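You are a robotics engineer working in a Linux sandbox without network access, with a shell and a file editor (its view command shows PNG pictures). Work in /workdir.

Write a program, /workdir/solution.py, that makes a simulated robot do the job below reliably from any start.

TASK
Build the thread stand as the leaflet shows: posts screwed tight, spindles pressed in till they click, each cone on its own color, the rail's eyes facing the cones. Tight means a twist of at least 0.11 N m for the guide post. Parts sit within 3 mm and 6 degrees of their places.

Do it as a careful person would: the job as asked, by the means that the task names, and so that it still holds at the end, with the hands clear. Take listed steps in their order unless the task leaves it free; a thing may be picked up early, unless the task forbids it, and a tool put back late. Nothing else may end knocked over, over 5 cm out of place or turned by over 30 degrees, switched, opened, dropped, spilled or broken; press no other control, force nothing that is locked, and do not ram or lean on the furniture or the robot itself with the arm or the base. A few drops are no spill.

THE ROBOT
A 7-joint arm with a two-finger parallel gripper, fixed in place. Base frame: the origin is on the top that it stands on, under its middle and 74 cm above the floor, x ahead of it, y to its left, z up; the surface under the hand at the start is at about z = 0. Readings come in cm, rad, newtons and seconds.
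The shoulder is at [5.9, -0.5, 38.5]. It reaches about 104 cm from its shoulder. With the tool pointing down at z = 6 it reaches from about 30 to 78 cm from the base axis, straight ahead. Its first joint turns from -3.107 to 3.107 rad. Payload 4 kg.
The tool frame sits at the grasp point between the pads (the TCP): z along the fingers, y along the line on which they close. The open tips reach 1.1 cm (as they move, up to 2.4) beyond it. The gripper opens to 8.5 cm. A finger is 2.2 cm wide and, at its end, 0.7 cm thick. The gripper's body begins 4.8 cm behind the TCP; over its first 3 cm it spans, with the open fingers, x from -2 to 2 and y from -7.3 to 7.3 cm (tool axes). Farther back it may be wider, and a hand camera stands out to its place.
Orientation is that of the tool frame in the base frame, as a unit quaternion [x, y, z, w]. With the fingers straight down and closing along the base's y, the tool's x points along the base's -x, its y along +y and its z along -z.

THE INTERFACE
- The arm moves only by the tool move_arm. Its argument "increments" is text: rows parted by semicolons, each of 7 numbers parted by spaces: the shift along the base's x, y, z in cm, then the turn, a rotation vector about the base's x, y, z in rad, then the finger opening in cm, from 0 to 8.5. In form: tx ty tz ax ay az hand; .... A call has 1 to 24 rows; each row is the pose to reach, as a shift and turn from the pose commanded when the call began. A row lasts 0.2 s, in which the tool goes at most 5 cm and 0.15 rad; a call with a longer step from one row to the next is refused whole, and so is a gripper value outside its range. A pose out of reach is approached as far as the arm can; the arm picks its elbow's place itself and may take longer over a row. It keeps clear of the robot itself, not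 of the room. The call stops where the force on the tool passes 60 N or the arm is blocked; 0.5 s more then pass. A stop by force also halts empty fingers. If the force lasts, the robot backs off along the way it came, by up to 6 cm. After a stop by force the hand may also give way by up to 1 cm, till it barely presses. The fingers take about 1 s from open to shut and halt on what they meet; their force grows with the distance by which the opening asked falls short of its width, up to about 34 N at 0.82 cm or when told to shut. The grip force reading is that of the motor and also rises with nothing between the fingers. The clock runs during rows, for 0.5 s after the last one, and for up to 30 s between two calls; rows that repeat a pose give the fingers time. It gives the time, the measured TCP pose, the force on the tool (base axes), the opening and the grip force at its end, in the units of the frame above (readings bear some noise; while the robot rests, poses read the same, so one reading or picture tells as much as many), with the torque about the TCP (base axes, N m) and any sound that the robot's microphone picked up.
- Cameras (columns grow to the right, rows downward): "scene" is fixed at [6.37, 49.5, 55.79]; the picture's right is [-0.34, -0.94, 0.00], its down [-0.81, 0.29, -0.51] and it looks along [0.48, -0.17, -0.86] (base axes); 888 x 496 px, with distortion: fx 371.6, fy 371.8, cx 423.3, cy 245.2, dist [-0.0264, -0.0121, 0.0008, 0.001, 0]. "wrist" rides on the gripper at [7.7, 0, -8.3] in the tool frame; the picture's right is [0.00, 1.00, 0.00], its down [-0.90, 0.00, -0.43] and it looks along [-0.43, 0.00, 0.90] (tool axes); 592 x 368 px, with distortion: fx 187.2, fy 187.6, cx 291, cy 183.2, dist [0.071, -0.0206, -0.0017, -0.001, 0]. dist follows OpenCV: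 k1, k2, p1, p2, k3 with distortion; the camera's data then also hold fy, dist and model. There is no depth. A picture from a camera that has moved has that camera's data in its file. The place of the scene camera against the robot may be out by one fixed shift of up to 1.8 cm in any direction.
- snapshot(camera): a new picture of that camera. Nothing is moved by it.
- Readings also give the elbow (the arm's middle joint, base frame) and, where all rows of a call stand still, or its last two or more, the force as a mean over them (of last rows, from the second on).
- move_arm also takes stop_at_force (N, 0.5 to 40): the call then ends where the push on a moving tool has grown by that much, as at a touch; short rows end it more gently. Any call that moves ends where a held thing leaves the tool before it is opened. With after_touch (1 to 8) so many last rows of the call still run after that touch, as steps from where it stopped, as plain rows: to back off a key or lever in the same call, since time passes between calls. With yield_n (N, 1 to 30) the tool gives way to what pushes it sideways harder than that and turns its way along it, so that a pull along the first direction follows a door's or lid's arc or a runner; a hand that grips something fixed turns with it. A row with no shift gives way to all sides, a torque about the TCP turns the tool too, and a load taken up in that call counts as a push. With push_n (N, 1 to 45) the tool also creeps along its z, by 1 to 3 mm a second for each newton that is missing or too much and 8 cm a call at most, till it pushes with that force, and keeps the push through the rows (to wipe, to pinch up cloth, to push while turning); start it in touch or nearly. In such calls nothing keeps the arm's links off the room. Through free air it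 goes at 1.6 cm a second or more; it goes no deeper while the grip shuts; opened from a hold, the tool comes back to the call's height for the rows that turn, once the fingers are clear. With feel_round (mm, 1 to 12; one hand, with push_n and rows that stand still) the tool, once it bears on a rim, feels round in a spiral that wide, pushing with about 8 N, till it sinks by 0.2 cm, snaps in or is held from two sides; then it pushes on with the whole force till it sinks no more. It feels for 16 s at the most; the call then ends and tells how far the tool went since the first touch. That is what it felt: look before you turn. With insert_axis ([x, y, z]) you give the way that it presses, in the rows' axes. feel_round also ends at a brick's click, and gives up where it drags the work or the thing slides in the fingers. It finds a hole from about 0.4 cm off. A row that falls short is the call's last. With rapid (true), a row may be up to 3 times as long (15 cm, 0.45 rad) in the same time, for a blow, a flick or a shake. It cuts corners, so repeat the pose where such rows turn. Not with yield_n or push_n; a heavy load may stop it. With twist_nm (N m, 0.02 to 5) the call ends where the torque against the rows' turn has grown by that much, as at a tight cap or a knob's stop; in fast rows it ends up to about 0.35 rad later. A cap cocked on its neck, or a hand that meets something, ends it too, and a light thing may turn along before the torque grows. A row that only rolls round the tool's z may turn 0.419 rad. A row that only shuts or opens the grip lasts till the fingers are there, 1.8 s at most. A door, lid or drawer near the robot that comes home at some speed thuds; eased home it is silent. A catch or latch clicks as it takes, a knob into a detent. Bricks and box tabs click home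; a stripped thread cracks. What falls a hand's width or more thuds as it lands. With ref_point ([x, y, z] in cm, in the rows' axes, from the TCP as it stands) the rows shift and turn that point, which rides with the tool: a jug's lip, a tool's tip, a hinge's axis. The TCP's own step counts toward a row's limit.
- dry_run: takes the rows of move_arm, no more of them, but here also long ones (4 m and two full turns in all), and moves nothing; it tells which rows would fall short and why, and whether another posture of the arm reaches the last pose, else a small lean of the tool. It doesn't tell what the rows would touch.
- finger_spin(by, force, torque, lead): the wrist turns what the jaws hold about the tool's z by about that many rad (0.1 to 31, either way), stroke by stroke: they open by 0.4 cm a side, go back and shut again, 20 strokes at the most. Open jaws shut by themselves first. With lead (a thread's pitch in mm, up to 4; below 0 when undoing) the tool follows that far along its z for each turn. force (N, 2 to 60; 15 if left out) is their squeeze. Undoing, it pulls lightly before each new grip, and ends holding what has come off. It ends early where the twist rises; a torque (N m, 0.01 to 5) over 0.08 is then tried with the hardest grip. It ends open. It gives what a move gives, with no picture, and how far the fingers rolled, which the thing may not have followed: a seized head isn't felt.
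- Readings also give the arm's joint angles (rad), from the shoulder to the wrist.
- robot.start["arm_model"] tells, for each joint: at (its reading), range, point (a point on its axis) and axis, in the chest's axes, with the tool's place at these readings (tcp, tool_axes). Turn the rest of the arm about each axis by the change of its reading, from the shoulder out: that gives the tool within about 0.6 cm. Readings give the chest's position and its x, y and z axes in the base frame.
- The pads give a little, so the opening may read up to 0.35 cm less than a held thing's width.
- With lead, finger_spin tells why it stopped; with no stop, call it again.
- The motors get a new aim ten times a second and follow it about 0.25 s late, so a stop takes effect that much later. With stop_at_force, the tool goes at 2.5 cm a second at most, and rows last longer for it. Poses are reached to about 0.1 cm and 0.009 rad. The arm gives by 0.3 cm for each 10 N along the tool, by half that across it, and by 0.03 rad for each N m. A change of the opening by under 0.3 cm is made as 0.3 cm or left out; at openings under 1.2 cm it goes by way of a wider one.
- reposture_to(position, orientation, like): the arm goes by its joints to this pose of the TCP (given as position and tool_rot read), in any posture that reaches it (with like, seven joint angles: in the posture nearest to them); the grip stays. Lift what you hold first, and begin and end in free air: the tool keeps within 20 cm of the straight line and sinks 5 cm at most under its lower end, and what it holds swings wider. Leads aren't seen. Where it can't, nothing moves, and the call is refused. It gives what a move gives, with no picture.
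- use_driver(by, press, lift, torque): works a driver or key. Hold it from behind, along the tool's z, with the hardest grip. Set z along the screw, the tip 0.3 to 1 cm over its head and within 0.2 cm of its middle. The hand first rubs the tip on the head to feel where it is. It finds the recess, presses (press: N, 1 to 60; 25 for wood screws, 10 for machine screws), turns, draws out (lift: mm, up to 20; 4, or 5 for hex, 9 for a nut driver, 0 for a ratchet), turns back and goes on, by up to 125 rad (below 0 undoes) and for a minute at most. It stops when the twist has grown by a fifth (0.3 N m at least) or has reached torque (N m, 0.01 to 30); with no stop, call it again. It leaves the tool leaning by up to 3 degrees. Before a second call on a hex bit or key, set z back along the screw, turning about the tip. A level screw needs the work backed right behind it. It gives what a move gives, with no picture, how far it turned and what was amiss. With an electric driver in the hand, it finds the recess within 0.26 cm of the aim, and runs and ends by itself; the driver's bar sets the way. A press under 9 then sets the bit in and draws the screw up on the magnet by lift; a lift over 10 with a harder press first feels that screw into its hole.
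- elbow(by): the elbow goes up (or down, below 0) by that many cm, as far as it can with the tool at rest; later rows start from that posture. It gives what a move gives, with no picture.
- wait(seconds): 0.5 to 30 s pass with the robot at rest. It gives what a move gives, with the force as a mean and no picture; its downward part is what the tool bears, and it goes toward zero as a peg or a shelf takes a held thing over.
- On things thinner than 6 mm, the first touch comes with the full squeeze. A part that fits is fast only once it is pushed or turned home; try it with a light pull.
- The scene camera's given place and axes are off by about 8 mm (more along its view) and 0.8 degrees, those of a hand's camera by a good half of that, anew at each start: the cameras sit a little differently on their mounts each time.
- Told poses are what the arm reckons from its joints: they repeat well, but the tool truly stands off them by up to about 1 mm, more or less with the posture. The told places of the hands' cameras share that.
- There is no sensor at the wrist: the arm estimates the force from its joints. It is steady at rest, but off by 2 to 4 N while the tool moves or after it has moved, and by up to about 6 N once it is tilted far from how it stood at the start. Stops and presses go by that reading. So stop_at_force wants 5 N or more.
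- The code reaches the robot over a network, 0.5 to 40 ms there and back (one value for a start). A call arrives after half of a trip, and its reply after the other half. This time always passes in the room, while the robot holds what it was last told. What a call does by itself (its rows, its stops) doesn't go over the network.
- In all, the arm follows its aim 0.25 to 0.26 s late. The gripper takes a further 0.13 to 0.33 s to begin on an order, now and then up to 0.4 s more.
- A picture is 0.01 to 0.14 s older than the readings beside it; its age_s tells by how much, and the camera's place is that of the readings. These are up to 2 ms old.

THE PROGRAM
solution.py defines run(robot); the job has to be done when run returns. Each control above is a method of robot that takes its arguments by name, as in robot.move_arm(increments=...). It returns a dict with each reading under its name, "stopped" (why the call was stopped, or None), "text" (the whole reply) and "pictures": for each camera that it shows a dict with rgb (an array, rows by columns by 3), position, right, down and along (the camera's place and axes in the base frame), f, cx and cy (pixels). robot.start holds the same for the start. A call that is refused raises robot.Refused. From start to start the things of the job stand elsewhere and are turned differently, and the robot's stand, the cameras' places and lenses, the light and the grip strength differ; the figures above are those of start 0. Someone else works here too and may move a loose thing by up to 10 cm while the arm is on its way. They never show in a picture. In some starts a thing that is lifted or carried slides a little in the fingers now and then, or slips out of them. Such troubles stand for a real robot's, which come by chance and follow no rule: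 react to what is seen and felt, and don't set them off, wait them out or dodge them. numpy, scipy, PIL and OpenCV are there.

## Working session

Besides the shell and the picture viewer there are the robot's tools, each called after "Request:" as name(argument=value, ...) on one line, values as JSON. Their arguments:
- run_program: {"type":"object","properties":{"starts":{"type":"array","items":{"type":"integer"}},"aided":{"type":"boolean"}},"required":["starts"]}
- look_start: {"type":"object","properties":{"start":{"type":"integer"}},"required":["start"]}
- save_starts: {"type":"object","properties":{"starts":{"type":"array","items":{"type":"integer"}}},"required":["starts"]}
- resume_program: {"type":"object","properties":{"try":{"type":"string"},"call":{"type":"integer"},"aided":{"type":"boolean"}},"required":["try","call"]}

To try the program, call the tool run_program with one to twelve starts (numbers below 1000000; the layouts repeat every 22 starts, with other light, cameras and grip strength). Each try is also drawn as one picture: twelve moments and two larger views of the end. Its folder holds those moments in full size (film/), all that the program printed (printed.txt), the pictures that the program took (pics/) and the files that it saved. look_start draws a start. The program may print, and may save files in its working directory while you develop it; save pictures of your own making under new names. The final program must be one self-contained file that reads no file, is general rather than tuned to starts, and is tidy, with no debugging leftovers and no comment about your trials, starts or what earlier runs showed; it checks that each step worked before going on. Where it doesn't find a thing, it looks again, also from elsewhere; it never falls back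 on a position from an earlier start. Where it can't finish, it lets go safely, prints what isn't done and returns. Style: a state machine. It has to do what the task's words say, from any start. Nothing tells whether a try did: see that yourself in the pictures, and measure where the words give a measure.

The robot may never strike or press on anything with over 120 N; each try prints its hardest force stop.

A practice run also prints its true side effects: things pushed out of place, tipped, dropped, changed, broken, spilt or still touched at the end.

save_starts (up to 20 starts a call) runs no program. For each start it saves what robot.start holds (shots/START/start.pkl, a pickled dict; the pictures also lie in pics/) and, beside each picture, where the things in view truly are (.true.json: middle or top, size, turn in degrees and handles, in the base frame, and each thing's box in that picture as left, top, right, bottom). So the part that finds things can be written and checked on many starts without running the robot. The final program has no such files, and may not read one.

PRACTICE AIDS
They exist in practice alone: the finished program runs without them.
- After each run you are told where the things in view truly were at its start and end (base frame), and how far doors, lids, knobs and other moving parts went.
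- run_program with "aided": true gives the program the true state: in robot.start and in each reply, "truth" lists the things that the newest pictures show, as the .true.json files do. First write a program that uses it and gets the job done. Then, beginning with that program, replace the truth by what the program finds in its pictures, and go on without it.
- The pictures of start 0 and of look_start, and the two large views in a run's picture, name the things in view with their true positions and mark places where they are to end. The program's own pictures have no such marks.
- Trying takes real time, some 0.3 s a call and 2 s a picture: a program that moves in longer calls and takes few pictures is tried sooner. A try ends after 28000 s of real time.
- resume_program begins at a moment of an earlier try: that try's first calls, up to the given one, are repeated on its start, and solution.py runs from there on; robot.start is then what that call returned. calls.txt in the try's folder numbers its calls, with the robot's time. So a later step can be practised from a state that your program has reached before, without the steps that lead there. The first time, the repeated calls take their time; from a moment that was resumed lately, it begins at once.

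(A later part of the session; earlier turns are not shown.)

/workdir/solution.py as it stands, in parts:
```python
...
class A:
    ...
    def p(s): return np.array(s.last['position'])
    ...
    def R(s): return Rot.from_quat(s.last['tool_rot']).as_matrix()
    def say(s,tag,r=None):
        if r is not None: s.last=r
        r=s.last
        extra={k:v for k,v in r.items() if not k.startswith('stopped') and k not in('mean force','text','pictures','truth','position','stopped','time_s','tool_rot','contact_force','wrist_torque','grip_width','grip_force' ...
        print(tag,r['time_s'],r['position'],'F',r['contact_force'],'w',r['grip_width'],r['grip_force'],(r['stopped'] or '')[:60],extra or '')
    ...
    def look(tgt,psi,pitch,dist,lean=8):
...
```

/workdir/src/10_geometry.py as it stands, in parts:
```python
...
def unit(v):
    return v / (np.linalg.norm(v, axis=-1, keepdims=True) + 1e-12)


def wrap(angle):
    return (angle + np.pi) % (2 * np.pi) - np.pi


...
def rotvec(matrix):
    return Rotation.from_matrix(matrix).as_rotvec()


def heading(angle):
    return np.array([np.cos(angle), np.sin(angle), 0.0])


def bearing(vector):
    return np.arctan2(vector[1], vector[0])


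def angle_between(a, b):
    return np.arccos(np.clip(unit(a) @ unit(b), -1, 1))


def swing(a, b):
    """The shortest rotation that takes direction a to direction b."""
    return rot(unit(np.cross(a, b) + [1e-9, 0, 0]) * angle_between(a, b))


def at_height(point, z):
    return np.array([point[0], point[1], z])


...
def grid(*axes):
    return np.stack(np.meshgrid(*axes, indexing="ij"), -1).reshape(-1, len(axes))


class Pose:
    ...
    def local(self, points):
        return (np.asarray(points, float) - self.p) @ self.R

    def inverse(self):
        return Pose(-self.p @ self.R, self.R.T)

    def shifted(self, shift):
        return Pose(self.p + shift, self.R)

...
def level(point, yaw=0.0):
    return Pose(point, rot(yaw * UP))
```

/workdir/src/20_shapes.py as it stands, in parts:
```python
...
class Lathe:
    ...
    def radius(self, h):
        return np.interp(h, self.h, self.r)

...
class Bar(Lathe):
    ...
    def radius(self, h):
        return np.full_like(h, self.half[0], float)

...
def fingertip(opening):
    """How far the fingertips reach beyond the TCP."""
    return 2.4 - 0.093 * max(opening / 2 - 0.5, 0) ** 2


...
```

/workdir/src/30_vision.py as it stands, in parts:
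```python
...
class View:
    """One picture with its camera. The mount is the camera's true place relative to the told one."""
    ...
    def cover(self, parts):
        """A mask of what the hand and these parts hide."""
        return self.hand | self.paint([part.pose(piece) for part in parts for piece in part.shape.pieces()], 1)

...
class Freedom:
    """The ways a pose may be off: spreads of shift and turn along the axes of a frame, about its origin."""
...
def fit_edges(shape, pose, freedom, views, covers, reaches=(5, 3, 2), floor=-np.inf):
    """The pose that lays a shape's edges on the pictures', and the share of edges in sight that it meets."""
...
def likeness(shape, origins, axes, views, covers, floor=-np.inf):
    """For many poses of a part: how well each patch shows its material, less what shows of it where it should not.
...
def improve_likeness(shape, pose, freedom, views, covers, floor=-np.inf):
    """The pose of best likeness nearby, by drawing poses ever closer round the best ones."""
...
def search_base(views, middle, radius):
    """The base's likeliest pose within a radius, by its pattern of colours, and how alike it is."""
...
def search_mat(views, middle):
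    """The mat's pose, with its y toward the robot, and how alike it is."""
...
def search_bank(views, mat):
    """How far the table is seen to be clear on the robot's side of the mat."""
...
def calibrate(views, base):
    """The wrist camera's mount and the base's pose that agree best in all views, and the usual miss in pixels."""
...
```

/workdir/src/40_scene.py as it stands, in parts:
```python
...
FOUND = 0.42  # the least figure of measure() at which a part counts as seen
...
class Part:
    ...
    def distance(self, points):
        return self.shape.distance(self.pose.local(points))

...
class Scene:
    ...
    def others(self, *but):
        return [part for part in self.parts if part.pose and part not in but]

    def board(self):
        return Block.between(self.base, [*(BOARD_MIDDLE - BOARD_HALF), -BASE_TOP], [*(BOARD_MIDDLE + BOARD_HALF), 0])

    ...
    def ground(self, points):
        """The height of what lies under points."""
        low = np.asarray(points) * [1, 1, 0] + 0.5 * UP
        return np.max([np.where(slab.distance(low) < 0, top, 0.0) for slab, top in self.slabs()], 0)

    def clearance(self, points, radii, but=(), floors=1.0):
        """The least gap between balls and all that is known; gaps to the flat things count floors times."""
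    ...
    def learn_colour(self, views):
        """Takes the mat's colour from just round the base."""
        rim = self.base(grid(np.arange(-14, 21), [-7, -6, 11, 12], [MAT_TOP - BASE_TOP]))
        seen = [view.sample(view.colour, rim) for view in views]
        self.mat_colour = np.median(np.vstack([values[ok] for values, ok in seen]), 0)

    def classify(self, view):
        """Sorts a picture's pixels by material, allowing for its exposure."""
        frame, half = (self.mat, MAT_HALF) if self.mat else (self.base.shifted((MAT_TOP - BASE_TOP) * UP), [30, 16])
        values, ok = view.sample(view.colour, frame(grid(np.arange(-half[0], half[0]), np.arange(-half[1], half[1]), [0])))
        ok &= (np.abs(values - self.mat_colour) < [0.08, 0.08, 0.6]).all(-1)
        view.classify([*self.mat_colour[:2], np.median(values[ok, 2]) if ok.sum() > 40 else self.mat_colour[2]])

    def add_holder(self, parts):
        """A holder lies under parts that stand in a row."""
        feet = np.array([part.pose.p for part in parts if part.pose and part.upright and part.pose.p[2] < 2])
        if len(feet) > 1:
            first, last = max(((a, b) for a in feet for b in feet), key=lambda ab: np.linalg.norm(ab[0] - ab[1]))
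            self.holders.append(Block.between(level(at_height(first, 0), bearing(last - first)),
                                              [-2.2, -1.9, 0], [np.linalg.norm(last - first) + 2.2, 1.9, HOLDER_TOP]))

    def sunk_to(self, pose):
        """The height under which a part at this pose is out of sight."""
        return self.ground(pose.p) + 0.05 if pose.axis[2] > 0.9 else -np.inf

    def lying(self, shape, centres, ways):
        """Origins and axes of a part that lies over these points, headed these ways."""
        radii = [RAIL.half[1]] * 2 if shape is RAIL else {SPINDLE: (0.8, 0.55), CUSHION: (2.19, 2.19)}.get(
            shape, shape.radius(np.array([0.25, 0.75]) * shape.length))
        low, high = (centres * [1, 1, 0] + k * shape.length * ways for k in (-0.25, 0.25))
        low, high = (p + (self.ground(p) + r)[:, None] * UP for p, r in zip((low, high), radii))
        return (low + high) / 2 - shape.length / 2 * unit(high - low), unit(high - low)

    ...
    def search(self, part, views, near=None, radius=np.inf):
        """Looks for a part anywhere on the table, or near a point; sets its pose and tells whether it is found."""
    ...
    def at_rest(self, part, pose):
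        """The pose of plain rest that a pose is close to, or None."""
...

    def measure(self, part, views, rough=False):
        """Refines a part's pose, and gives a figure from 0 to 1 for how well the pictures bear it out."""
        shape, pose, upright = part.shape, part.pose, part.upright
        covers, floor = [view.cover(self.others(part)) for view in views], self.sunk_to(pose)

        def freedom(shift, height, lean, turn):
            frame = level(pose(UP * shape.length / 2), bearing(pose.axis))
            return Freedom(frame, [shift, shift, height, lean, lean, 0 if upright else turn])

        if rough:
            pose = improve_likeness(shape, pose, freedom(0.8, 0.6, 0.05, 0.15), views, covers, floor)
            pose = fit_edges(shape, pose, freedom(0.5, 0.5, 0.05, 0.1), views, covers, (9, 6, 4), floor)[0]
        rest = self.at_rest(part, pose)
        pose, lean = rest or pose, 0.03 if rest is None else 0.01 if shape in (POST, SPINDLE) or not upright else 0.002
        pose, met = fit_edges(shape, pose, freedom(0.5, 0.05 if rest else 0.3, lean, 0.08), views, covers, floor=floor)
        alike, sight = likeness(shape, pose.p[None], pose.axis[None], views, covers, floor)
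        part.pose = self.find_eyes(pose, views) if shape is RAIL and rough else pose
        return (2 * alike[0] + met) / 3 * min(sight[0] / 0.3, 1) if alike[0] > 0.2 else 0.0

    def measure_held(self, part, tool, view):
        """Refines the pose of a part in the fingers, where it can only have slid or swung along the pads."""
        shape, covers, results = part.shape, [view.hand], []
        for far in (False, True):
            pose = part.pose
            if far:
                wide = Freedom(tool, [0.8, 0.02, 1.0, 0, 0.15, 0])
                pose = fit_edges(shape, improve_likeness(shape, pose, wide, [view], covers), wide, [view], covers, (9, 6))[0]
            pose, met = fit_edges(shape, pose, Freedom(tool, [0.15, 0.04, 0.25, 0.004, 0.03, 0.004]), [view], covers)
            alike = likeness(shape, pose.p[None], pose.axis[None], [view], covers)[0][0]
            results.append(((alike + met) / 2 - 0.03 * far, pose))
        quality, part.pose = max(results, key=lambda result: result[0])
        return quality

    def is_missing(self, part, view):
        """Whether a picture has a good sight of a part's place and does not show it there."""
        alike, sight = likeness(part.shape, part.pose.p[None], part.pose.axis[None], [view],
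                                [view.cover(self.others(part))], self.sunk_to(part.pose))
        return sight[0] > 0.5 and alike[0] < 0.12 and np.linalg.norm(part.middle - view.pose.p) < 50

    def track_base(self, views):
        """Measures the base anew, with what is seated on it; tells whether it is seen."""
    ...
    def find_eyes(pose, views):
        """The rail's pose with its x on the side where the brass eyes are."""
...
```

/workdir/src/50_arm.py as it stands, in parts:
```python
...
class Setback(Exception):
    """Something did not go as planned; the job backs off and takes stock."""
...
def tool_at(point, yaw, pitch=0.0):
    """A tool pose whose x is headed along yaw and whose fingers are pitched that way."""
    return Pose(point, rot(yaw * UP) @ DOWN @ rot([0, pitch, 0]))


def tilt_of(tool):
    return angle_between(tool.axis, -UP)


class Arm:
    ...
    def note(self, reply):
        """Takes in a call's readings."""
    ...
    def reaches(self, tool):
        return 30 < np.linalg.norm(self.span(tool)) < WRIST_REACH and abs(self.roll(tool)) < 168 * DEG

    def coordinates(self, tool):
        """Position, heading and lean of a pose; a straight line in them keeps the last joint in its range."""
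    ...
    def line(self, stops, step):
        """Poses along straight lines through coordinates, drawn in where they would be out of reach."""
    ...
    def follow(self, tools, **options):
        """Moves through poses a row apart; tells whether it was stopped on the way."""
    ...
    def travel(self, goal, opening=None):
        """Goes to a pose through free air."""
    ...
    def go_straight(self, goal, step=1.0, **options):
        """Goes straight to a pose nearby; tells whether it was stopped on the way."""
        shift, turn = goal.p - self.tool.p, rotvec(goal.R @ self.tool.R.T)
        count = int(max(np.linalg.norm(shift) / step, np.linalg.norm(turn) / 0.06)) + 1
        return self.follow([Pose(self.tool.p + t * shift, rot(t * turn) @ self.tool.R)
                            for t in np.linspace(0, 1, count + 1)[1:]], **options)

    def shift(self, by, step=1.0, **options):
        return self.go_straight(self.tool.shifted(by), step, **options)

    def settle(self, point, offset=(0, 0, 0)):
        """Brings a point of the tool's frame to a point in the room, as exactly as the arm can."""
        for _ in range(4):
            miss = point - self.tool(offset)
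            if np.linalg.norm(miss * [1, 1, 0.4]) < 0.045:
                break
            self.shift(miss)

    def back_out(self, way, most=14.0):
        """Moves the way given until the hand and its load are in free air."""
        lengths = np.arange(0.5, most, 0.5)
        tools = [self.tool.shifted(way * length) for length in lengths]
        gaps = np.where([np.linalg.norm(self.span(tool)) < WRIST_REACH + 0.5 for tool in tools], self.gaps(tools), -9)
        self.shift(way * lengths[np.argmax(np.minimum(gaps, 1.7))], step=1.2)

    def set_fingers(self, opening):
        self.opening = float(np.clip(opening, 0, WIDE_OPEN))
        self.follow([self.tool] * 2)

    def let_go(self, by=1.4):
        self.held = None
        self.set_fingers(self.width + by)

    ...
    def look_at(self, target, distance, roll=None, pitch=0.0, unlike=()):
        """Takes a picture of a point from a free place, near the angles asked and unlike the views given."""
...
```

```bash
cd /workdir; python3 - <<'E'
s=open('src/40_scene.py').read()
a=s.index("    def measure(self"); b=s.index("    def measure_held")
s=s[:a]+'''    def measure(self, part, views, rough=False):
        """Refines a part's pose, and gives a figure from 0 to 1 for how well the pictures bear it out."""
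        shape, upright, results = part.shape, part.upright, []
        covers, floor = [view.cover(self.others(part)) for view in views], self.sunk_to(part.pose)

        def freedom(shift, height, lean, turn):
            frame = level(pose(UP * shape.length / 2), bearing(pose.axis))
            return Freedom(frame, [shift, shift, height, lean, lean, 0 if upright else turn])

        for askew in ((0, 1) if rough else (0,)):
            pose = part.pose
            if rough:
                pose = improve_likeness(shape, pose, freedom(0.8, 0.6 * askew, 0.07 * askew, 0.15), views, covers, floor)
                pose = fit_edges(shape, pose, freedom(0.5, 0.5 * askew, 0.05 * askew, 0.1), views, covers, (9, 6, 4), floor)[0]
            rest = self.at_rest(part, pose)
            pose, lean = rest or pose, 0.03 if rest is None else 0.01 if shape in (POST, SPINDLE) or not upright else 0.002
            pose, met = fit_edges(shape, pose, freedom(0.5, 0.05 if rest else 0.3, lean, 0.08), views, covers, floor=floor)
            alike, sight = likeness(shape, pose.p[None], pose.axis[None], views, covers, floor)
            quality = (2 * alike[0] + met) / 3 * min(sight[0] / 0.3, 1) if alike[0] > 0.2 else 0.0
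            results.append((quality - 0.05 * (rest is None), pose))
        quality, pose = max(results, key=lambda result: result[0])
        part.pose = self.find_eyes(pose, views) if shape is RAIL and rough else pose
        return quality

'''+s[b:]
open('src/40_scene.py','w').write(s)
E
cat > src/60_plan.py <<'E'

# ---------------------------------------------------------------- choosing grips and places

MOST_TILT = 52 * DEG  # of the tool from straight down


class Seat:
    """A part's place on the base. Heights are those of the part's lower end over the base's top."""

    def __init__(self, name, parts, place, home, entry):
        self.name, self.parts, self.place = name, parts, place
        self.home, self.entry = home, entry  # when it is home, and where it first can touch
        self.shape = parts[0].shape
        self.part, self.tries = None, 0


def seats_of(scene):
    """The seats in the leaflet's order."""
    return [*(Seat("a guide post screwed onto its stud", scene.posts, stud, 0.4, STUD_HEIGHT) for stud in STUDS),
            *(Seat(f"a spindle pressed into the {colour} ring", scene.spindles, place, -1.2, 0.0)
              for colour, place in RINGS.items()),
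            *(Seat(f"the {colour} cone on its spindle", [scene.cones[colour]], place, 0.0, 7.05)
              for colour, place in RINGS.items()),
            Seat("the pincushion in the brass ring", [scene.cushion], BRASS_RING, 0.0, BRASS_HEIGHT),
            Seat("the rail on the posts' pins", [scene.rail], (0.0, STUDS[0][1]), 14.5, POST.length)]


def rail_at(underside, eyes):
    """The level rail with the middle of its underside at a point and its eyes headed that way."""
    x = heading(eyes)
    pose = Pose([0, 0, 0], np.column_stack([x, UP, np.cross(x, UP)]))
    return pose.shifted(underside - pose([0, -RAIL.half[1], RAIL.length / 2]))


def turned_over(rail):
    """The rail's pose as it reads from its other end; it looks the same either way."""
    return rail @ Pose(RAIL.length * UP, DOWN)


class Plan:
    """Where to grip a part and where to take it."""

    def __init__(self, pick, grip, width, goal=None, seated=False):
        self.pick, self.grip, self.width = pick, grip, width  # grip: the part's pose in the tool's frame
        self.goal, self.seated = goal, seated  # the part's pose at the end; none where it stays in place

    @property
    def opening(self):
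        return self.width + 1.8


class Planner:
    def __init__(self, arm):
        self.arm, self.scene = arm, arm.scene

    def grips(self, part):
        """Yields (cost, tool pose in the part's frame, width) for all the ways to hold a part."""
        shape = part.shape
        if shape is RAIL:
            flat = abs(part.pose.R[2, 1]) > 0.6
            for offset, turn in grid([2.7, 5.0], np.arange(0, 360, 90) * DEG):
                if (abs(np.sin(turn)) > 0.5) == flat:
                    for way in (-1, 1):
                        pose = Pose(UP * shape.length / 2, rot(turn * UP) @ DOWN @ rot([0, way * np.pi / 2, 0]))
                        yield offset / 3, pose @ Pose([-offset, 0, 0]), 2 * RAIL.half[0 if flat else 1]
            return
        heights = {POST: (12.8, 10, 7.5), SPINDLE: (5.95, 5.0), CUSHION: (3.25, 2.5, 1.6)}.get(shape, (6.3, 4.7))
        pitches = (0, 10, 20, 28, 36, 44) if part.upright else (42, 50, 66, 90, 114, 135)
        for rank, height in enumerate(heights):
            width = 2 * (shape.r.max() if shape is CUSHION else shape.radius(height - 1.5 * (shape.r.max() > 2)))
            for pitch in {sign * p for p in pitches for sign in (-1, 1)}:
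                for turn in np.arange(0, 360, 15) * DEG:
                    yield 0.5 * rank + abs(pitch) / 15, tool_at(height * UP, turn, pitch * DEG), width

    def picks(self, part):
        """Yields the plans to pick a part up that are in reach and clear, the easiest first, with their costs."""
        arm, choices = self.arm, []
        for cost, hold, width in self.grips(part):
            for lean in ((0, -6, 6, -12, 12) if part.shape is RAIL else (0,)):
                pick = part.pose @ level([0, 0, 0], lean * DEG) @ hold
                if tilt_of(pick) < MOST_TILT and arm.reaches(pick) and arm.reaches(pick.shifted(2 * UP)):
                    choices.append((cost + abs(lean) / 6 + 3 * abs(pick.R[2, 1]) + (arm.roll(pick) / 2.2) ** 4
                                    + 0.1 * abs(arm.roll(pick) - arm.roll(arm.tool)), len(choices), hold, pick, width))
        for cost, _, hold, pick, width in sorted(choices):
            lift = self.lift_off_ground(part, pick, width)
            if lift is None:
                continue
            plan = Plan(pick @ Pose(lift), (hold @ Pose(lift)).inverse(), width)
            way_in = [plan.pick.shifted(-back * plan.pick.axis) for back in (0, 1.5, 3, 5, 7)]
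            gap = min(arm.clearance(way_in, plan.opening, but=[part], floors=10).min(),
                      arm.clearance(way_in[:1], width, but=[part], floors=10)[0])
            if gap > 0.3:
                yield cost + 2 * max(1.3 - gap, 0), plan

    def lift_off_ground(self, part, pick, width):
        """The shift, in the tool's frame, that keeps the fingertips off the ground and still on a lying part."""
        if part.upright:
            return np.zeros(3)
        axis = part.pose.axis @ pick.R
        away = -unit((UP - axis[2] * axis) * [1, 0, 1])
        tips = grid([-1.1, 1.1], [-width / 2 - 0.7, width / 2 + 0.7], [fingertip(width)])
        short = (self.scene.ground(pick(tips)) + 0.17 - pick(tips)[:, 2]).max()
        lift = max(short, 0) / max((pick.R @ away)[2], 0.2)
        return lift * away if (-tips @ away).max() - lift > 0.25 else None

    def best_place(self, part, plan, goals, entry):
        """The (cost, goal) at which a part can best be lowered by entry with this grip; None if at none."""
        arm, choices = self.arm, []
        for cost, goal in goals:
            tool = goal @ plan.grip.inverse()
            if tilt_of(tool) < MOST_TILT and arm.reaches(tool) and arm.reaches(tool.shifted((entry + 2) * UP)):
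                roll = arm.roll(tool)
                choices.append((cost + (roll / 2.2) ** 4 + 0.15 * abs(roll - arm.roll(plan.pick)), len(choices), goal, tool))
        best = None
        for cost, _, goal, tool in sorted(choices)[:30]:
            if best and cost >= best[0]:
                break
            ways = [tool.shifted(h * UP) for h in np.arange(0, entry + 3, 1.5)] + [tool.shifted(-h * tool.axis) for h in (2, 4, 6)]
            gap = arm.clearance(ways, plan.width + 1.2, but=[part], floors=10).min()
            if gap > 0.3 and (best is None or cost + 2 * max(2 - gap, 0) < best[0]):
                best = cost + 2 * max(2 - gap, 0), goal
        return best

    def seat_goals(self, seat):
        point = self.scene.base([*seat.place, seat.home])
        if seat.shape is RAIL:
            goal = rail_at(point, self.scene.base.yaw - np.pi / 2)
            return [(0, goal), (0, turned_over(goal))]
        return [(0, level(point, yaw)) for yaw in np.arange(0, 360, 15) * DEG]

    def free_goals(self, part, lying):
        """Poses on the roomiest spot of the mat at which a part can be gripped afresh."""
        scene, arm = self.scene, self.arm
        spots = scene.mat(grid(np.arange(-38, 39, 2), np.arange(-12, 13, 2), [0]))
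        room = np.min([solid.distance(spots + 0.5 * UP) for solid in [scene.board(), *scene.holders, *scene.others(part)]], 0)
        far = np.linalg.norm((spots - arm.shoulder)[:, :2], axis=-1)
        merit = np.minimum(room, 11) - (far - 60).clip(0) * 0.4 - 0.03 * np.linalg.norm(spots - part.middle, axis=-1)
        goals = []
        for rank in range(3):
            spot = spots[np.argmax(merit)]
            merit[np.linalg.norm(spots - spot, axis=-1) < 5] = -np.inf
            for yaw in np.arange(0, 360, 15) * DEG:
                goal = level(spot, yaw)
                if lying:
                    origin, axis = scene.lying(part.shape, spot[None], heading(yaw)[None])
                    level_now = rot(wrap(yaw - bearing(part.pose.axis)) * UP) @ part.pose.R
                    goal = Pose(origin[0], swing(level_now[:, 2], axis[0]) @ level_now)
                balls = part.shape.balls()
                if scene.clearance(goal(balls[:, :3]) + 0.3 * UP, balls[:, 3], [part], 10) > 1.5:
                    goals.append((rank, goal))
        return goals

    def pair(self, part, goals, entry, seated):
        """The best plan that takes a part to one of the goals, with its cost; None if there is none."""
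        best, tried = None, 0
        for cost, plan in self.picks(part):
            if not any(tilt_of(goal @ plan.grip.inverse()) < MOST_TILT for _, goal in goals):
                continue
            place, tried = self.best_place(part, plan, goals, entry), tried + 1
            if place and (best is None or cost + place[0] < best[0]):
                plan.goal, plan.seated = place[1], seated
                best = cost + place[0], plan
            if tried > (12 if best else 80):
                break
        return best

    def in_place(self, part):
        """A plan to grip a part from straight above where it stands; None if there is none."""
        plans = [(cost, plan) for cost, plan in self.picks(part) if tilt_of(plan.pick) < 5 * DEG]
        return min(plans, key=lambda choice: choice[0])[1] if plans else None

    def to_seat(self, part, seat):
        return self.pair(part, self.seat_goals(seat), seat.entry - seat.home, True)

    def to_free_spot(self, part, seat):
        """A plan that stands a part up, or else lays it where it can be picked up for its seat."""
        if part.shape not in (POST, SPINDLE, RAIL):
            found = self.pair(part, self.free_goals(part, False), 0, False)
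            if found or part.upright:
                return found
        goals, now = [], part.pose
        for cost, part.pose in self.free_goals(part, True)[::2]:
            onward = self.seat_goals(seat)[:2]
            for ease, plan in self.picks(part):
                if any(tilt_of(goal @ plan.grip.inverse()) < MOST_TILT for _, goal in onward):
                    goals.append((cost + ease, part.pose))
                    break
        part.pose = now
        return self.pair(part, goals, 0, False) if goals else None

E
cat > src/70_job.py <<'E'

# ---------------------------------------------------------------- the job

MOST_TRIES = 12  # per seat
POST_TORQUE = 0.22  # N m, twice what counts as tight


class Job:
    """A state machine: each state is a method that returns the next one, or None at the end."""

    def __init__(self, robot):
        self.robot, self.scene = robot, Scene()
        self.arm = Arm(robot, self.scene)
        self.planner = Planner(self.arm)
        self.seats = seats_of(self.scene)
        self.seat = self.part = self.plan = None
        self.views = []
        self.setbacks = self.final_checks = 0

    def run(self):
        state = self.find_base
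        while state:
            try:
                state = state()
            except (Setback, self.robot.Refused) as trouble:
                print(f"{state.__name__}: {trouble}")
                self.setbacks += 1
                state = self.recover if self.setbacks < 40 else self.finish if state != self.finish else None
        missing = [seat.name for seat in self.seats if seat.part is None]
        print("Not done: " + "; ".join(missing) if missing else "The thread stand is built.")

    # -- getting to know the table

    def find_base(self):
        scene, arm = self.scene, self.arm
        fixed = View(self.robot.snapshot(camera="scene")["pictures"]["scene"], np.zeros(6))
        aim = fixed.pose.p - fixed.pose.axis * fixed.pose.p[2] / fixed.pose.axis[2]
        scene.base, alike = search_base([fixed], aim, 40)
        here, there = bearing(arm.tool.p - arm.shoulder), bearing(aim - arm.shoulder)
        targets = [at_height(arm.shoulder, 0) + 58 * heading(a) for a in (there, here, 2 * there - here)]
        for target in ([scene.base.p] if alike > 0.75 else []) + targets:
            self.views = [arm.look_at(target, 40, 0, 15 * DEG)]
            scene.base, alike = search_base(self.views, target, 35)
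            if alike > 0.75:
                return self.survey
        raise Setback("the base is not to be seen")

    def survey(self):
        """Sees the whole mat from high up, and learns how the wrist camera sits."""
        scene, arm = self.scene, self.arm
        middle = scene.base([*BOARD_MIDDLE, 0])
        sideways = heading(bearing(middle - arm.shoulder) + np.pi / 2)
        for offset, roll, pitch in ((-24, 0, 15), (-8, 90, 0), (8, -90, 0), (24, 0, 15), (34, 0, 25)):
            self.views.append(arm.look_at(middle + offset * sideways, 37, roll * DEG, pitch * DEG))
        scene.learn_colour(self.views)
        for view in self.views:
            scene.classify(view)
        scene.mount, scene.base, miss = calibrate(self.views, scene.base)
        scene.mat, alike = search_mat(self.views, middle)
        if miss > 0.5 or alike < 0.4:
            raise Setback("the pictures of the base and the mat do not agree")
        scene.bank = search_bank(self.views, scene.mat)
        self.find_parts(self.views)
        scene.holders = []
        scene.add_holder(scene.posts)
        scene.add_holder(scene.spindles)
        scene.surveyed = True
        return self.calibrate_closely

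    def calibrate_closely(self):
        scene = self.scene
        close = [self.arm.look_at(scene.base.p, 20, roll * DEG, pitch * DEG)
                 for roll, pitch in ((-90, 0), (0, 12), (90, 0), (90, -24))]
        mount, base, miss = calibrate(self.views + close, scene.base)
        if miss > 0.35:
            scene.surveyed = False
            raise Setback("the base has moved while it was measured")
        scene.mount, scene.base = mount, base
        for part in scene.others():
            scene.measure(part, self.views)
        return self.choose

    def find_parts(self, views):
        """Checks every loose part against the pictures, then looks for those not seen; tells whether all are."""
        scene = self.scene
        for part in scene.others():
            if not part.seat and any(scene.is_missing(part, view) for view in views):
                part.pose = None
        for part in scene.parts:
            if part.pose is None and not part.seat:
                scene.search(part, views)
        return all(part.pose for part in scene.parts)

    def search_table(self):
        """Looks the mat over from new places until every part is found again."""
        scene, arm = self.scene, self.arm
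        for stations in (((0, 0, 0), (26, 0, 0), (-26, 0, 0)), ((-38, 0, 45), (-10, -8, -90), (14, -8, 90), (42, 0, -45)),
                         ((24, 10, 90), (0, 12, -90), (-24, 10, 90))):
            self.views = [arm.look_at(scene.mat([x, y, 0]), 37, roll * DEG, 12 * DEG * (roll == 0)) for x, y, roll in stations]
            scene.track_base(self.views)
            if self.find_parts(self.views):
                break
        return self.choose

    # -- one part after another

    def choose(self):
        """Takes the next open seat and the part that is easiest to bring there."""
        self.seat = seat = next((seat for seat in self.seats if seat.part is None), None)
        if seat is None:
            return self.check_all
        seat.tries += 1
        if seat.tries > MOST_TRIES:
            return self.finish
        parts = [part for part in seat.parts if part.pose and not part.seat]
        if not parts:
            return self.search_table
        self.part = min(parts, key=lambda part: (not self.stands_in(part, seat), not part.upright,
                                                 np.linalg.norm(part.middle - self.scene.base([*seat.place, 0]))))
        return self.make_plan if self.part.upright else self.inspect

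    def stands_in(self, part, seat):
        """Whether a post or spindle stands in its seat, fastened or not."""
        foot = self.scene.base.local(part.pose.p)
        return (seat.shape in (POST, SPINDLE) and part.upright and np.linalg.norm(foot[:2] - seat.place) < 0.5
                and foot[2] < seat.entry)

    def inspect(self):
        """Measures the part closely from two sides."""
        scene, arm, part = self.scene, self.arm, self.part
        self.views = []
        for _ in range(2):
            self.views.append(arm.look_at(part.middle, 24, pitch=12 * DEG, unlike=self.views))
        scene.track_base(self.views)
        if scene.measure(part, self.views, rough=True) < 0.6 and not scene.search(part, self.views, part.middle, 18):
            return self.search_table
        return self.make_plan if self.find_parts(self.views) or self.seat.tries > 3 else self.search_table

    def make_plan(self):
        part, seat, planner = self.part, self.seat, self.planner
        if self.stands_in(part, seat):
            self.plan = planner.in_place(part)
        else:
            self.plan = (planner.to_seat(part, seat) or planner.to_free_spot(part, seat) or [None, None])[1]
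        if self.plan is None:
            raise Setback(f"there is no way to grip the {part.name}")
        return self.approach

    def approach(self):
        """Goes over the part, and measures it once more from there."""
        scene, arm, part, plan = self.scene, self.arm, self.part, self.plan
        hold = part.pose.inverse() @ plan.pick
        gates = [plan.pick.shifted(-back * plan.pick.axis) for back in np.arange(5, 12)]
        tips = np.array([part.distance(gate([0, 0, 2.4])) for gate in gates])
        gate = gates[np.argmax(np.minimum(tips, 3))]
        arm.travel(arm.line([arm.coordinates(gate)] * 2, 1)[0], plan.opening)
        view, before = arm.look(), part.pose
        if scene.measure(part, [view]) < FOUND or np.linalg.norm(part.middle - before(UP * part.shape.length / 2)) > 0.7:
            print(f"the {part.name} is not where it was")
            self.seat.tries += 1
            return self.inspect if self.seat.tries <= MOST_TRIES else self.finish
        if any(scene.is_missing(other, view) for other in scene.others(part) if not other.seat):
            print("another part is not where it was")
            if self.seat.tries < 4:
                return self.search_table
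        if part.upright:
            part.pose = Pose(part.pose.p, swing(before.axis, part.pose.axis) @ before.R)
            plan.pick = plan.pick.shifted(part.pose(hold.p) - plan.pick.p)
            plan.grip = plan.pick.inverse() @ part.pose
            plan.grip = Pose(plan.grip.p * [1, 0, 1], swing(plan.grip.axis, plan.grip.axis * [1, 0, 1]) @ plan.grip.R)
        else:
            plan.pick = part.pose @ hold
        return self.grip

    def grip(self):
        arm, part, plan = self.arm, self.part, self.plan
        back = (plan.pick.p - arm.tool.p) @ plan.pick.axis
        arm.go_straight(plan.pick.shifted(-min(back, 5) * plan.pick.axis))
        if arm.go_straight(plan.pick.shifted(-0.3 * plan.pick.axis), stop_at_force=10):
            raise Setback(f"the hand met something on its way to the {part.name}")
        arm.settle(plan.pick.p)
        arm.set_fingers(0)
        if abs(arm.width - plan.width) > 0.45:
            raise Setback(f"the fingers closed on {arm.width:.1f} cm, not on the {part.name}")
        arm.held, arm.held_width, arm.grip = part, arm.width, plan.grip
        part.pose = arm.tool @ arm.grip
        return self.carry if plan.goal else self.fasten

    def carry(self):
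        """Lifts the part and brings it over its goal."""
        arm, plan, seat = self.arm, self.plan, self.seat
        arm.back_out(UP)
        rise = (seat.entry - seat.home if plan.seated else 0) + 1.8
        arm.travel((plan.goal @ arm.grip.inverse()).shifted(rise * UP))
        if not plan.seated:
            return self.put_down
        return self.mount_rail if seat.shape is RAIL else self.insert

    def measure_in_hand(self):
        """Measures the base and the held part in one picture."""
        scene, arm = self.scene, self.arm
        view = arm.look()
        if scene.measure_held(arm.held, arm.tool, view) < 0.3:
            print(f"the {arm.held.name} is hard to make out in the fingers")
            arm.held.pose = arm.tool @ arm.grip
        arm.grip = arm.tool.inverse() @ arm.held.pose
        return view

    def put_down(self):
        """Sets the part on the mat, to grip it afresh."""
        arm, part = self.arm, self.part
        self.measure_in_hand()
        axis = self.plan.goal.axis
        arm.go_straight(Pose(arm.tool.p, swing(part.pose.axis, axis) @ arm.tool.R))
        arm.shift((self.plan.goal.p[2] - part.pose.p[2] - 0.3) * UP, step=0.25, stop_at_force=6)
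        self.withdraw()
        return self.inspect

    def withdraw(self):
        self.arm.let_go(1.2)
        self.arm.back_out(-self.arm.tool.axis)

    def height(self):
        """Of the held part's lower end over the base's top."""
        return self.scene.base.local(self.part.pose.p)[2]

    def insert(self):
        """Lowers a round part into or onto its seat."""
        scene, arm, part, seat = self.scene, self.arm, self.part, self.seat
        for attempt in range(4):
            before = scene.base
            if not scene.track_base([self.measure_in_hand()]):
                print("the base is hard to make out")
            if np.linalg.norm(scene.base([*seat.place, 0]) - before([*seat.place, 0])) > 1:
                print("the base has been moved")
                self.plan.goal = scene.base @ before.inverse() @ self.plan.goal
                return self.carry
            if angle_between(part.pose.axis, UP) > 0.02:
                upright = Pose(scene.base([*seat.place, self.height()]), swing(part.pose.axis, UP) @ part.pose.R)
                arm.go_straight(upright @ arm.grip.inverse())
            arm.settle(scene.base([*seat.place, seat.entry + 0.45]), arm.grip.p)
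            if self.sink():
                return self.fasten if seat.shape in (POST, SPINDLE) else self.release
            arm.shift((seat.entry + 1.8 - self.height()) * UP)
        raise Setback(f"the {part.name} does not go into its seat")

    def sink(self):
        """Pushes the held part gently down to its seat, feeling for the way if it bears on a rim."""
        arm, seat = self.arm, self.seat
        home = seat.home + min(0.45 * (seat.entry - seat.home), 0.6)
        for feel in (False, True):
            if feel:
                arm.shift(0.1 * UP)
                arm.follow([arm.tool] * 2, push_n=14, feel_round=3, insert_axis=[0, 0, -1])
            else:
                arm.shift((seat.home - 0.45 - self.height()) * UP, step=0.2, stop_at_force=12)
            if self.height() < home:
                return True
        return False

    def fasten(self):
        """Screws a post tight or presses a spindle home; either needs a grip from straight above."""
        arm, part, seat = self.arm, self.part, self.seat
        if tilt_of(arm.tool) > 4 * DEG or np.linalg.norm((arm.tool.p - part.pose.p)[:2]) > 0.35:
            self.withdraw()
            part.pose = Pose(self.scene.base([*seat.place, seat.home]))
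            return self.make_plan
        return self.screw if seat.shape is POST else self.press

    def screw(self):
        arm, part = self.arm, self.part
        arm.shift(-0.3 * UP, step=0.1, stop_at_force=8)
        arm.shift(0.3 * UP)
        arm.held, start = None, arm.tool.p[2]
        for _ in range(4):
            reply = arm.note(self.robot.finger_spin(by=31, lead=1.0, torque=POST_TORQUE))
            arm.opening = arm.width
            if reply["stopped"]:
                break
        part.pose = Pose(self.scene.base([*self.seat.place, 0]))
        if "torque asked" not in (reply["stopped"] or "") or start - arm.tool.p[2] < 0.15:
            raise Setback(f"the post has not come tight ({reply['stopped']})")
        return self.release

    def press(self):
        arm = self.arm
        for _ in range(7):
            arm.shift(-0.25 * UP, step=0.13)
            if arm.reply.get("heard"):
                arm.shift(arm.reply["contact_force"][2] * 0.03 * UP)
                return self.release
            if arm.reply["contact_force"][2] > 50:
                break
        raise Setback("the spindle has not clicked")

    def mount_rail(self):
        """Lowers the rail onto both pins at once."""
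        scene, arm, rail, seat = self.scene, self.arm, self.part, self.seat
        for attempt in range(5):
            aside = 3.5 * scene.base.R[:, 1] * (1 if attempt % 2 else -1)
            arm.shift(aside)
            view = self.measure_in_hand()
            scene.track_base([view])
            for post in scene.posts:
                scene.measure(post, [view])
            first, second = sorted((post.pose(UP * POST.length) for post in scene.posts), key=lambda p: scene.base.local(p)[0])
            goal = rail_at(at_height((first + second) / 2, scene.base.p[2] + seat.entry + 1.2), bearing(second - first) - np.pi / 2)
            goal = goal if goal.R[:, 1] @ rail.pose.R[:, 1] > 0 else turned_over(goal)
            middle = UP * RAIL.length / 2
            for _ in range(5):
                arm.go_straight(goal @ arm.grip.inverse())
                if abs(rotvec(goal.R @ rail.pose.R.T)[2]) < 0.003:
                    break
            arm.settle(goal(middle) - 0.8 * UP, arm.grip(middle))
            arm.shift(-2.1 * UP, step=0.15, stop_at_force=7)
            if rail.middle[2] - RAIL.half[1] < scene.base.p[2] + seat.home + 0.5:
                return self.release
            arm.shift(3 * UP)
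        raise Setback("the rail does not go onto the pins")

    def release(self):
        arm, part, seat = self.arm, self.part, self.seat
        self.withdraw()
        seat.part, part.seat = part, seat
        if seat.shape is not RAIL:
            part.pose = Pose(self.scene.base([*seat.place, 0 if seat.shape is POST else seat.home]))
        return self.choose

    def check_all(self):
        return self.finish

    # -- when things go wrong

    def recover(self):
        """Puts down what is held, gets the hand clear, and takes stock."""
        arm, scene = self.arm, self.scene
        if arm.held:
            arm.shift((scene.ground(arm.held.pose.p) - arm.held.pose.p[2]) * UP, step=0.3, stop_at_force=8)
        arm.let_go(1.5)
        arm.back_out(-arm.tool.axis)
        if not scene.surveyed:
            return self.find_base
        if self.part and self.part.pose and not self.part.seat:
            return self.inspect
        return self.search_table

    def finish(self):
        """Leaves the hand empty and well clear of everything."""
        arm = self.arm
        arm.back_out(UP)
        return None


def run(robot):
    Job(robot).run()
E
cat > dev/patch.py <<'E'


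# ================= DEV ONLY =================
import pickle as _pk, time as _tm
np.set_printoptions(suppress=True, precision=2, linewidth=200)
_NM = {'post': 'guide post', 'spindle': 'cone spindle', 'cone': 'quilting cone', 'pincushion': 'round pincushion', 'rail': 'thread guide rail'}
class _Rec:
    def __init__(s, r):
        s.r = r; s.Refused = r.Refused; s.start = r.start; s.log = [('start', {}, s.slim(r.start))]; s.truth = []; s.n = 0; s.job = None
    def slim(s, d):
        d = dict(d)
        if d.get('pictures'): d['pictures'] = {k: {**v, 'rgb': cv2.imencode('.png', v['rgb'])[1]} for k, v in d['pictures'].items()}
        return d
    def __getattr__(s, name):
        def call(**kw):
            s.n += 1
            try: r = getattr(s.r, name)(**kw)
            except s.Refused as e:
                s.log.append((name, kw, str(e))); print('   REFUSED', name, str(e)[:200]); raise
            s.log.append((name, kw, s.slim(r)))
            if name == 'snapshot': s.truth = r.get('truth') or []
            elif name == 'dry_run':
                if 'fall short' in r['text']: print(f'   #{s.n} dry', r['text'][:160])
            elif r['stopped'] or r.get('heard') or len(kw) > 1 or abs(r['contact_force'][2]) > 7:
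                o = {k: v for k, v in kw.items() if k != 'increments'}; h = s.job.arm.held
                print(f'   #{s.n}', name[:6], o, r['position'], 'F', r['contact_force'], 'w', r['grip_width'], (r['stopped'] or '')[:50], r.get('heard') or '', r.get('fingers rolled') or '')
            return r
        return call
def _err(rec, p):
    if p.pose is None: return 'none'
    c = p.middle + (p.pose.R[:, 0] * 1.05 if p.shape is RAIL else 0)
    T = [t for t in rec.truth if t['name'] == _NM[p.name.split()[-1]]]
    tilt = np.arccos(np.clip(p.pose.axis[2], -1, 1)) / DEG
    if not T: return f'at {c} tilt {tilt:.1f}'
    t = min(T, key=lambda t: np.linalg.norm(c - t['centre']))
    return f"at {c} err {c - t['centre']} tilt {tilt:.1f}/{t.get('tilt')}"
def _wrap(cls, name, after):
    f = getattr(cls, name)
    def g(*a, **k):
        r = f(*a, **k); after(r, *a, **k); return r
    g.__name__ = name; setattr(cls, name, g)
def run(robot):
    rec = _Rec(robot); job = Job(rec); rec.job = job; depth = [0]
    for n in [n for n in vars(Job) if not n.startswith('_') and n not in ('run', 'height', 'stands_in', 'find_parts', 'withdraw', 'measure_in_hand')]:
        def mk(f, n):
            def g(s, *a):
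                print(f'== {n} #{rec.n} t={s.arm.reply["time_s"]:.0f} {s.part.name if s.part else ""} q={np.round(s.arm.reply["joint angles"], 1)[2:]}'); return f(s, *a)
            g.__name__ = n; return g
        setattr(Job, n, mk(getattr(Job, n), n))
    f0 = Scene.search
    def srch(s, p, *a, **k):
        depth[0] += 1; r = f0(s, p, *a, **k); depth[0] -= 1; print('   search', p.name, r, _err(rec, p)); return r
    Scene.search = srch
    _wrap(Scene, 'measure', lambda r, s, p, v, rough=False: depth[0] or print(f'   measure {p.name} q={r:.2f}', _err(rec, p)))
    _wrap(Scene, 'measure_held', lambda r, s, p, t, v: print(f'   held q={r:.2f} slid', t.local(p.pose.p) - job.arm.grip.p, rotvec((t.inverse() @ p.pose).R @ job.arm.grip.R.T) / DEG, _err(rec, p)))
    def tb(r, s, v):
        T = [t for t in rec.truth if 'base' in t['name']]
        print('   base', r, s.base.p, f'{s.base.yaw / DEG:.2f}', T and s.base([*BOARD_MIDDLE, -.7]) - T[0]['centre'])
    _wrap(Scene, 'track_base', tb)
    _wrap(Scene, 'is_missing', lambda r, s, p, v: r and print('   missing', p.name, _err(rec, p)))
    _wrap(Job, 'calibrate_closely', lambda r, s: tb(np.round(s.scene.mount * [1, 1, 1, 100, 100, 100], 2), s.scene, 0))
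    _wrap(Job, 'make_plan', lambda r, s: print(f'   plan roll {s.arm.roll(s.plan.pick) / DEG:.0f} tilt {tilt_of(s.plan.pick) / DEG:.0f} hold {s.plan.grip.inverse().p}', s.plan.goal and f'-> seated {s.plan.seated} {s.plan.goal.p} roll {s.arm.roll(s.plan.goal @ s.plan.grip.inverse()) / DEG:.0f}'))
    _wrap(Job, 'sink', lambda r, s: print(f'   sunk {r} h={s.height():.2f} off', s.scene.base.local(s.part.pose.p)[:2] - s.seat.place))
    t0 = _tm.time()
    try: job.run()
    finally:
        _pk.dump(rec.log, open('log.pkl', 'wb')); print(f'real {_tm.time() - t0:.0f}s cpu {_tm.process_time():.0f}s calls {rec.n}')
E
cat > build.sh <<'E'
#!/bin/bash
cd /workdir; cat src/*.py > solution.py
if [ "$1" != final ]; then cat dev/patch.py >> solution.py; fi
python3 -m py_compile solution.py && wc -l solution.py
E
chmod +x build.sh; ./build.sh; export OMP_NUM_THREADS=1; python3 /tmp/t2.py 2 8 | grep -v mat
```

```text
1669 solution.py
   pink 0.85 [-1 -2 0] 0|yell 0.81 [-1 -3 -1] 0|blue 0.82 [-1 -2 0] 0|rail 0.95 [-1 -1 -1] -0|guid 0.82 [-1 -1 0] 0|guid 0.78 [-5 4 0] 0|spin 0.76 [-1 -1 -1] 0|spin 0.70 [-1 -1 -2] 0|spin 0.74 [-2 -1 -1] 0|pinc 0.65 [-2 -2 0] 0 25s
   pink 0.85 [1 0 0] 0|yell 0.83 [0 0 0] 0|blue 0.75 [1 0 1] 0|rail 0.91 [0 0 -1] -0|guid 0.81 [1 0 0] 1|guid 0.86 [2 0 0] 0|spin 0.74 [1 0 -1] 0|spin 0.64 [1 0 0] 0|spin 0.71 [1 0 0] 0|pinc 0.81 [1 0 0] 0 22s
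```

Request:
run_program(starts=[8], aided=true)

```text
start 8: the program ran to its end; ended at 1761 s after 1299 calls; force stops 0; side effects: stand spindle1 is still touched; picture: runs/015_start8/film.png
truly, at the start (base frame, cm): thread stand base middle [32.8, 45.2, 3.2], turned 136.0 degrees; quilting cone middle [8.4, 71.8, 6.0], turned -8.0 degrees; quilting cone middle [13.4, 49.3, 6.0], turned -127.0 degrees; quilting cone middle [27.9, 79.4, 6.0], turned 175.0 degrees; thread guide rail middle [42.9, 58.3, 2.0], turned 156.0 degrees; round pincushion middle [32.0, 70.7, 3.4], turned 116.0 degrees; cone spindle middle [58.0, 35.2, 5.6], turned -44.0 degrees; cone spindle middle [52.7, 29.9, 5.6], turned -44.0 degrees; cone spindle middle [47.5, 24.5, 5.6], turned -44.0 degrees; guide post middle [60.2, 24.6, 9.3], turned -44.0 degrees; guide post middle [53.9, 18.2, 9.3], turned -44.0 degrees; thread stand leaflet middle [17.2, 19.0, 13.3], turned 130.0 degrees
truly, at the end (base frame, cm): thread stand base middle [31.3, 45.6, 8.0], turned 137.0 degrees; quilting cone middle [8.5, 71.9, 6.0], turned -8.0 degrees; quilting cone middle [13.2, 49.2, 6.0], turned -126.0 degrees; quilting cone middle [28.0, 79.5, 6.0], turned 175.0 degrees; thread guide rail middle [42.9, 58.4, 2.0], turned 156.0 degrees; round pincushion middle [32.1, 70.9, 3.4], turned 116.0 degrees; cone spindle middle [29.5, 50.6, 11.8], turned -17.0 degrees; cone spindle middle [41.5, 39.4, 11.0], turned -28.0 degrees; cone spindle middle [35.5, 45.0, 11.4], turned -13.0 degrees; guide post middle [23.4, 46.6, 16.9], turned -1.0 degrees; guide post middle [38.3, 32.7, 16.0], turned -27.0 degrees; thread stand project board middle [36.0, 48.6, 1.4], turned 136.0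 degrees; thread stand leaflet middle [17.2, 19.0, 13.3], turned 130.0 degrees
easure spindle q=0.82 at [29.63 50.59  6.75] err [ 0.03 -0.01 -0.05] tilt 0.1/0
== grip #1260 t=1717 spindle q=[-0.3  1.4  0.3  0.9 -1.1]
   #1262 move_a {'stop_at_force': 10} [29.62, 50.58, 8.83] F [0.2, 0.1, 1.2] w 2.85   
== fasten #1264 t=1722 spindle q=[-0.2  1.4  0.3  0.8 -1.1]
== press #1264 t=1722 spindle q=[-0.2  1.4  0.3  0.8 -1.1]
   #1266 move_a {} [29.64, 50.6, 8.61] F [-0.3, -4.3, 9.9] w 1.01   
   #1267 move_a {} [29.64, 50.6, 8.61] F [-1.3, -6.4, 15.5] w 1.01   
   #1268 move_a {} [29.64, 50.6, 8.61] F [-1.9, -7.8, 19.0] w 1.01   
   #1269 move_a {} [29.64, 50.61, 8.61] F [-2.7, -9.7, 24.2] w 1.01   
   #1270 move_a {} [29.64, 50.61, 8.61] F [-3.2, -11.0, 27.8] w 1.01   
   #1271 move_a {} [29.64, 50.62, 8.61] F [-4.1, -12.9, 33.1] w 1.01   
press: the spindle has not clicked
== recover #1271 t=1729 spindle q=[-0.2  1.4  0.3  0.8 -1.1]
   #1272 move_a {'stop_at_force': 8} [29.64, 50.61, 8.61] F [-0.9, -5.3, 11.8] w 1.01   
== inspect #1274 t=1734 spindle q=[-0.2  1.4  0.2  0.9 -1. ]
   base True [35.66 44.97  3.95] 136.71 [0.04 0.01 0.05]
   measure spindle q=0.78 at [29.68 50.59  6.75] err [ 0.08 -0.01 -0.05] tilt 0.3/0
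== make_plan #1283 t=1740 spindle q=[ 0.4  2.   0.9  0.4 -2.2]
   plan roll -50 tilt 0 hold [0.   0.   5.95] None
== approach #1283 t=1740 spindle q=[ 0.4  2.   0.9  0.4 -2.2]
   measure spindle q=0.77 at [29.61 50.59  6.75] err [ 0.01 -0.01 -0.05] tilt 0.2/0
== grip #1287 t=1747 spindle q=[-0.2  1.4  0.2  0.9 -1. ]
   #1289 move_a {'stop_at_force': 10} [29.62, 50.58, 8.8] F [0.0, -1.7, 0.8] w 2.81   
== fasten #1291 t=1753 spindle q=[-0.2  1.4  0.3  0.7 -1.1]
== press #1291 t=1753 spindle q=[-0.2  1.4  0.3  0.7 -1.1]
   #1293 move_a {} [29.64, 50.62, 8.61] F [-0.2, -3.4, 9.4] w 1.01   
   #1294 move_a {} [29.64, 50.62, 8.61] F [-1.2, -5.4, 14.9] w 1.01   
   #1295 move_a {} [29.64, 50.62, 8.6] F [-1.7, -6.7, 18.4] w 1.01   
   #1296 move_a {} [29.64, 50.62, 8.6] F [-2.5, -8.7, 23.7] w 1.01   
   #1297 move_a {} [29.64, 50.63, 8.6] F [-3.1, -10.0, 27.2] w 1.01   
   #1298 move_a {} [29.64, 50.63, 8.6] F [-4.0, -12.0, 32.5] w 1.01   
press: the spindle has not clicked
== finish #1298 t=1759 spindle q=[-0.2  1.4  0.2  0.8 -1.1]
   #1299 move_a {} [29.55, 50.6, 13.65] F [1.2, 0.6, -17.3] w 1.01   
Not done: a spindle pressed into the blue ring; the pink cone on its spindle; the yellow cone on its spindle; the blue cone on its spindle; the pincushion in the brass ring; the rail on the posts' pins
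real 9021s cpu 123s calls 1299
```

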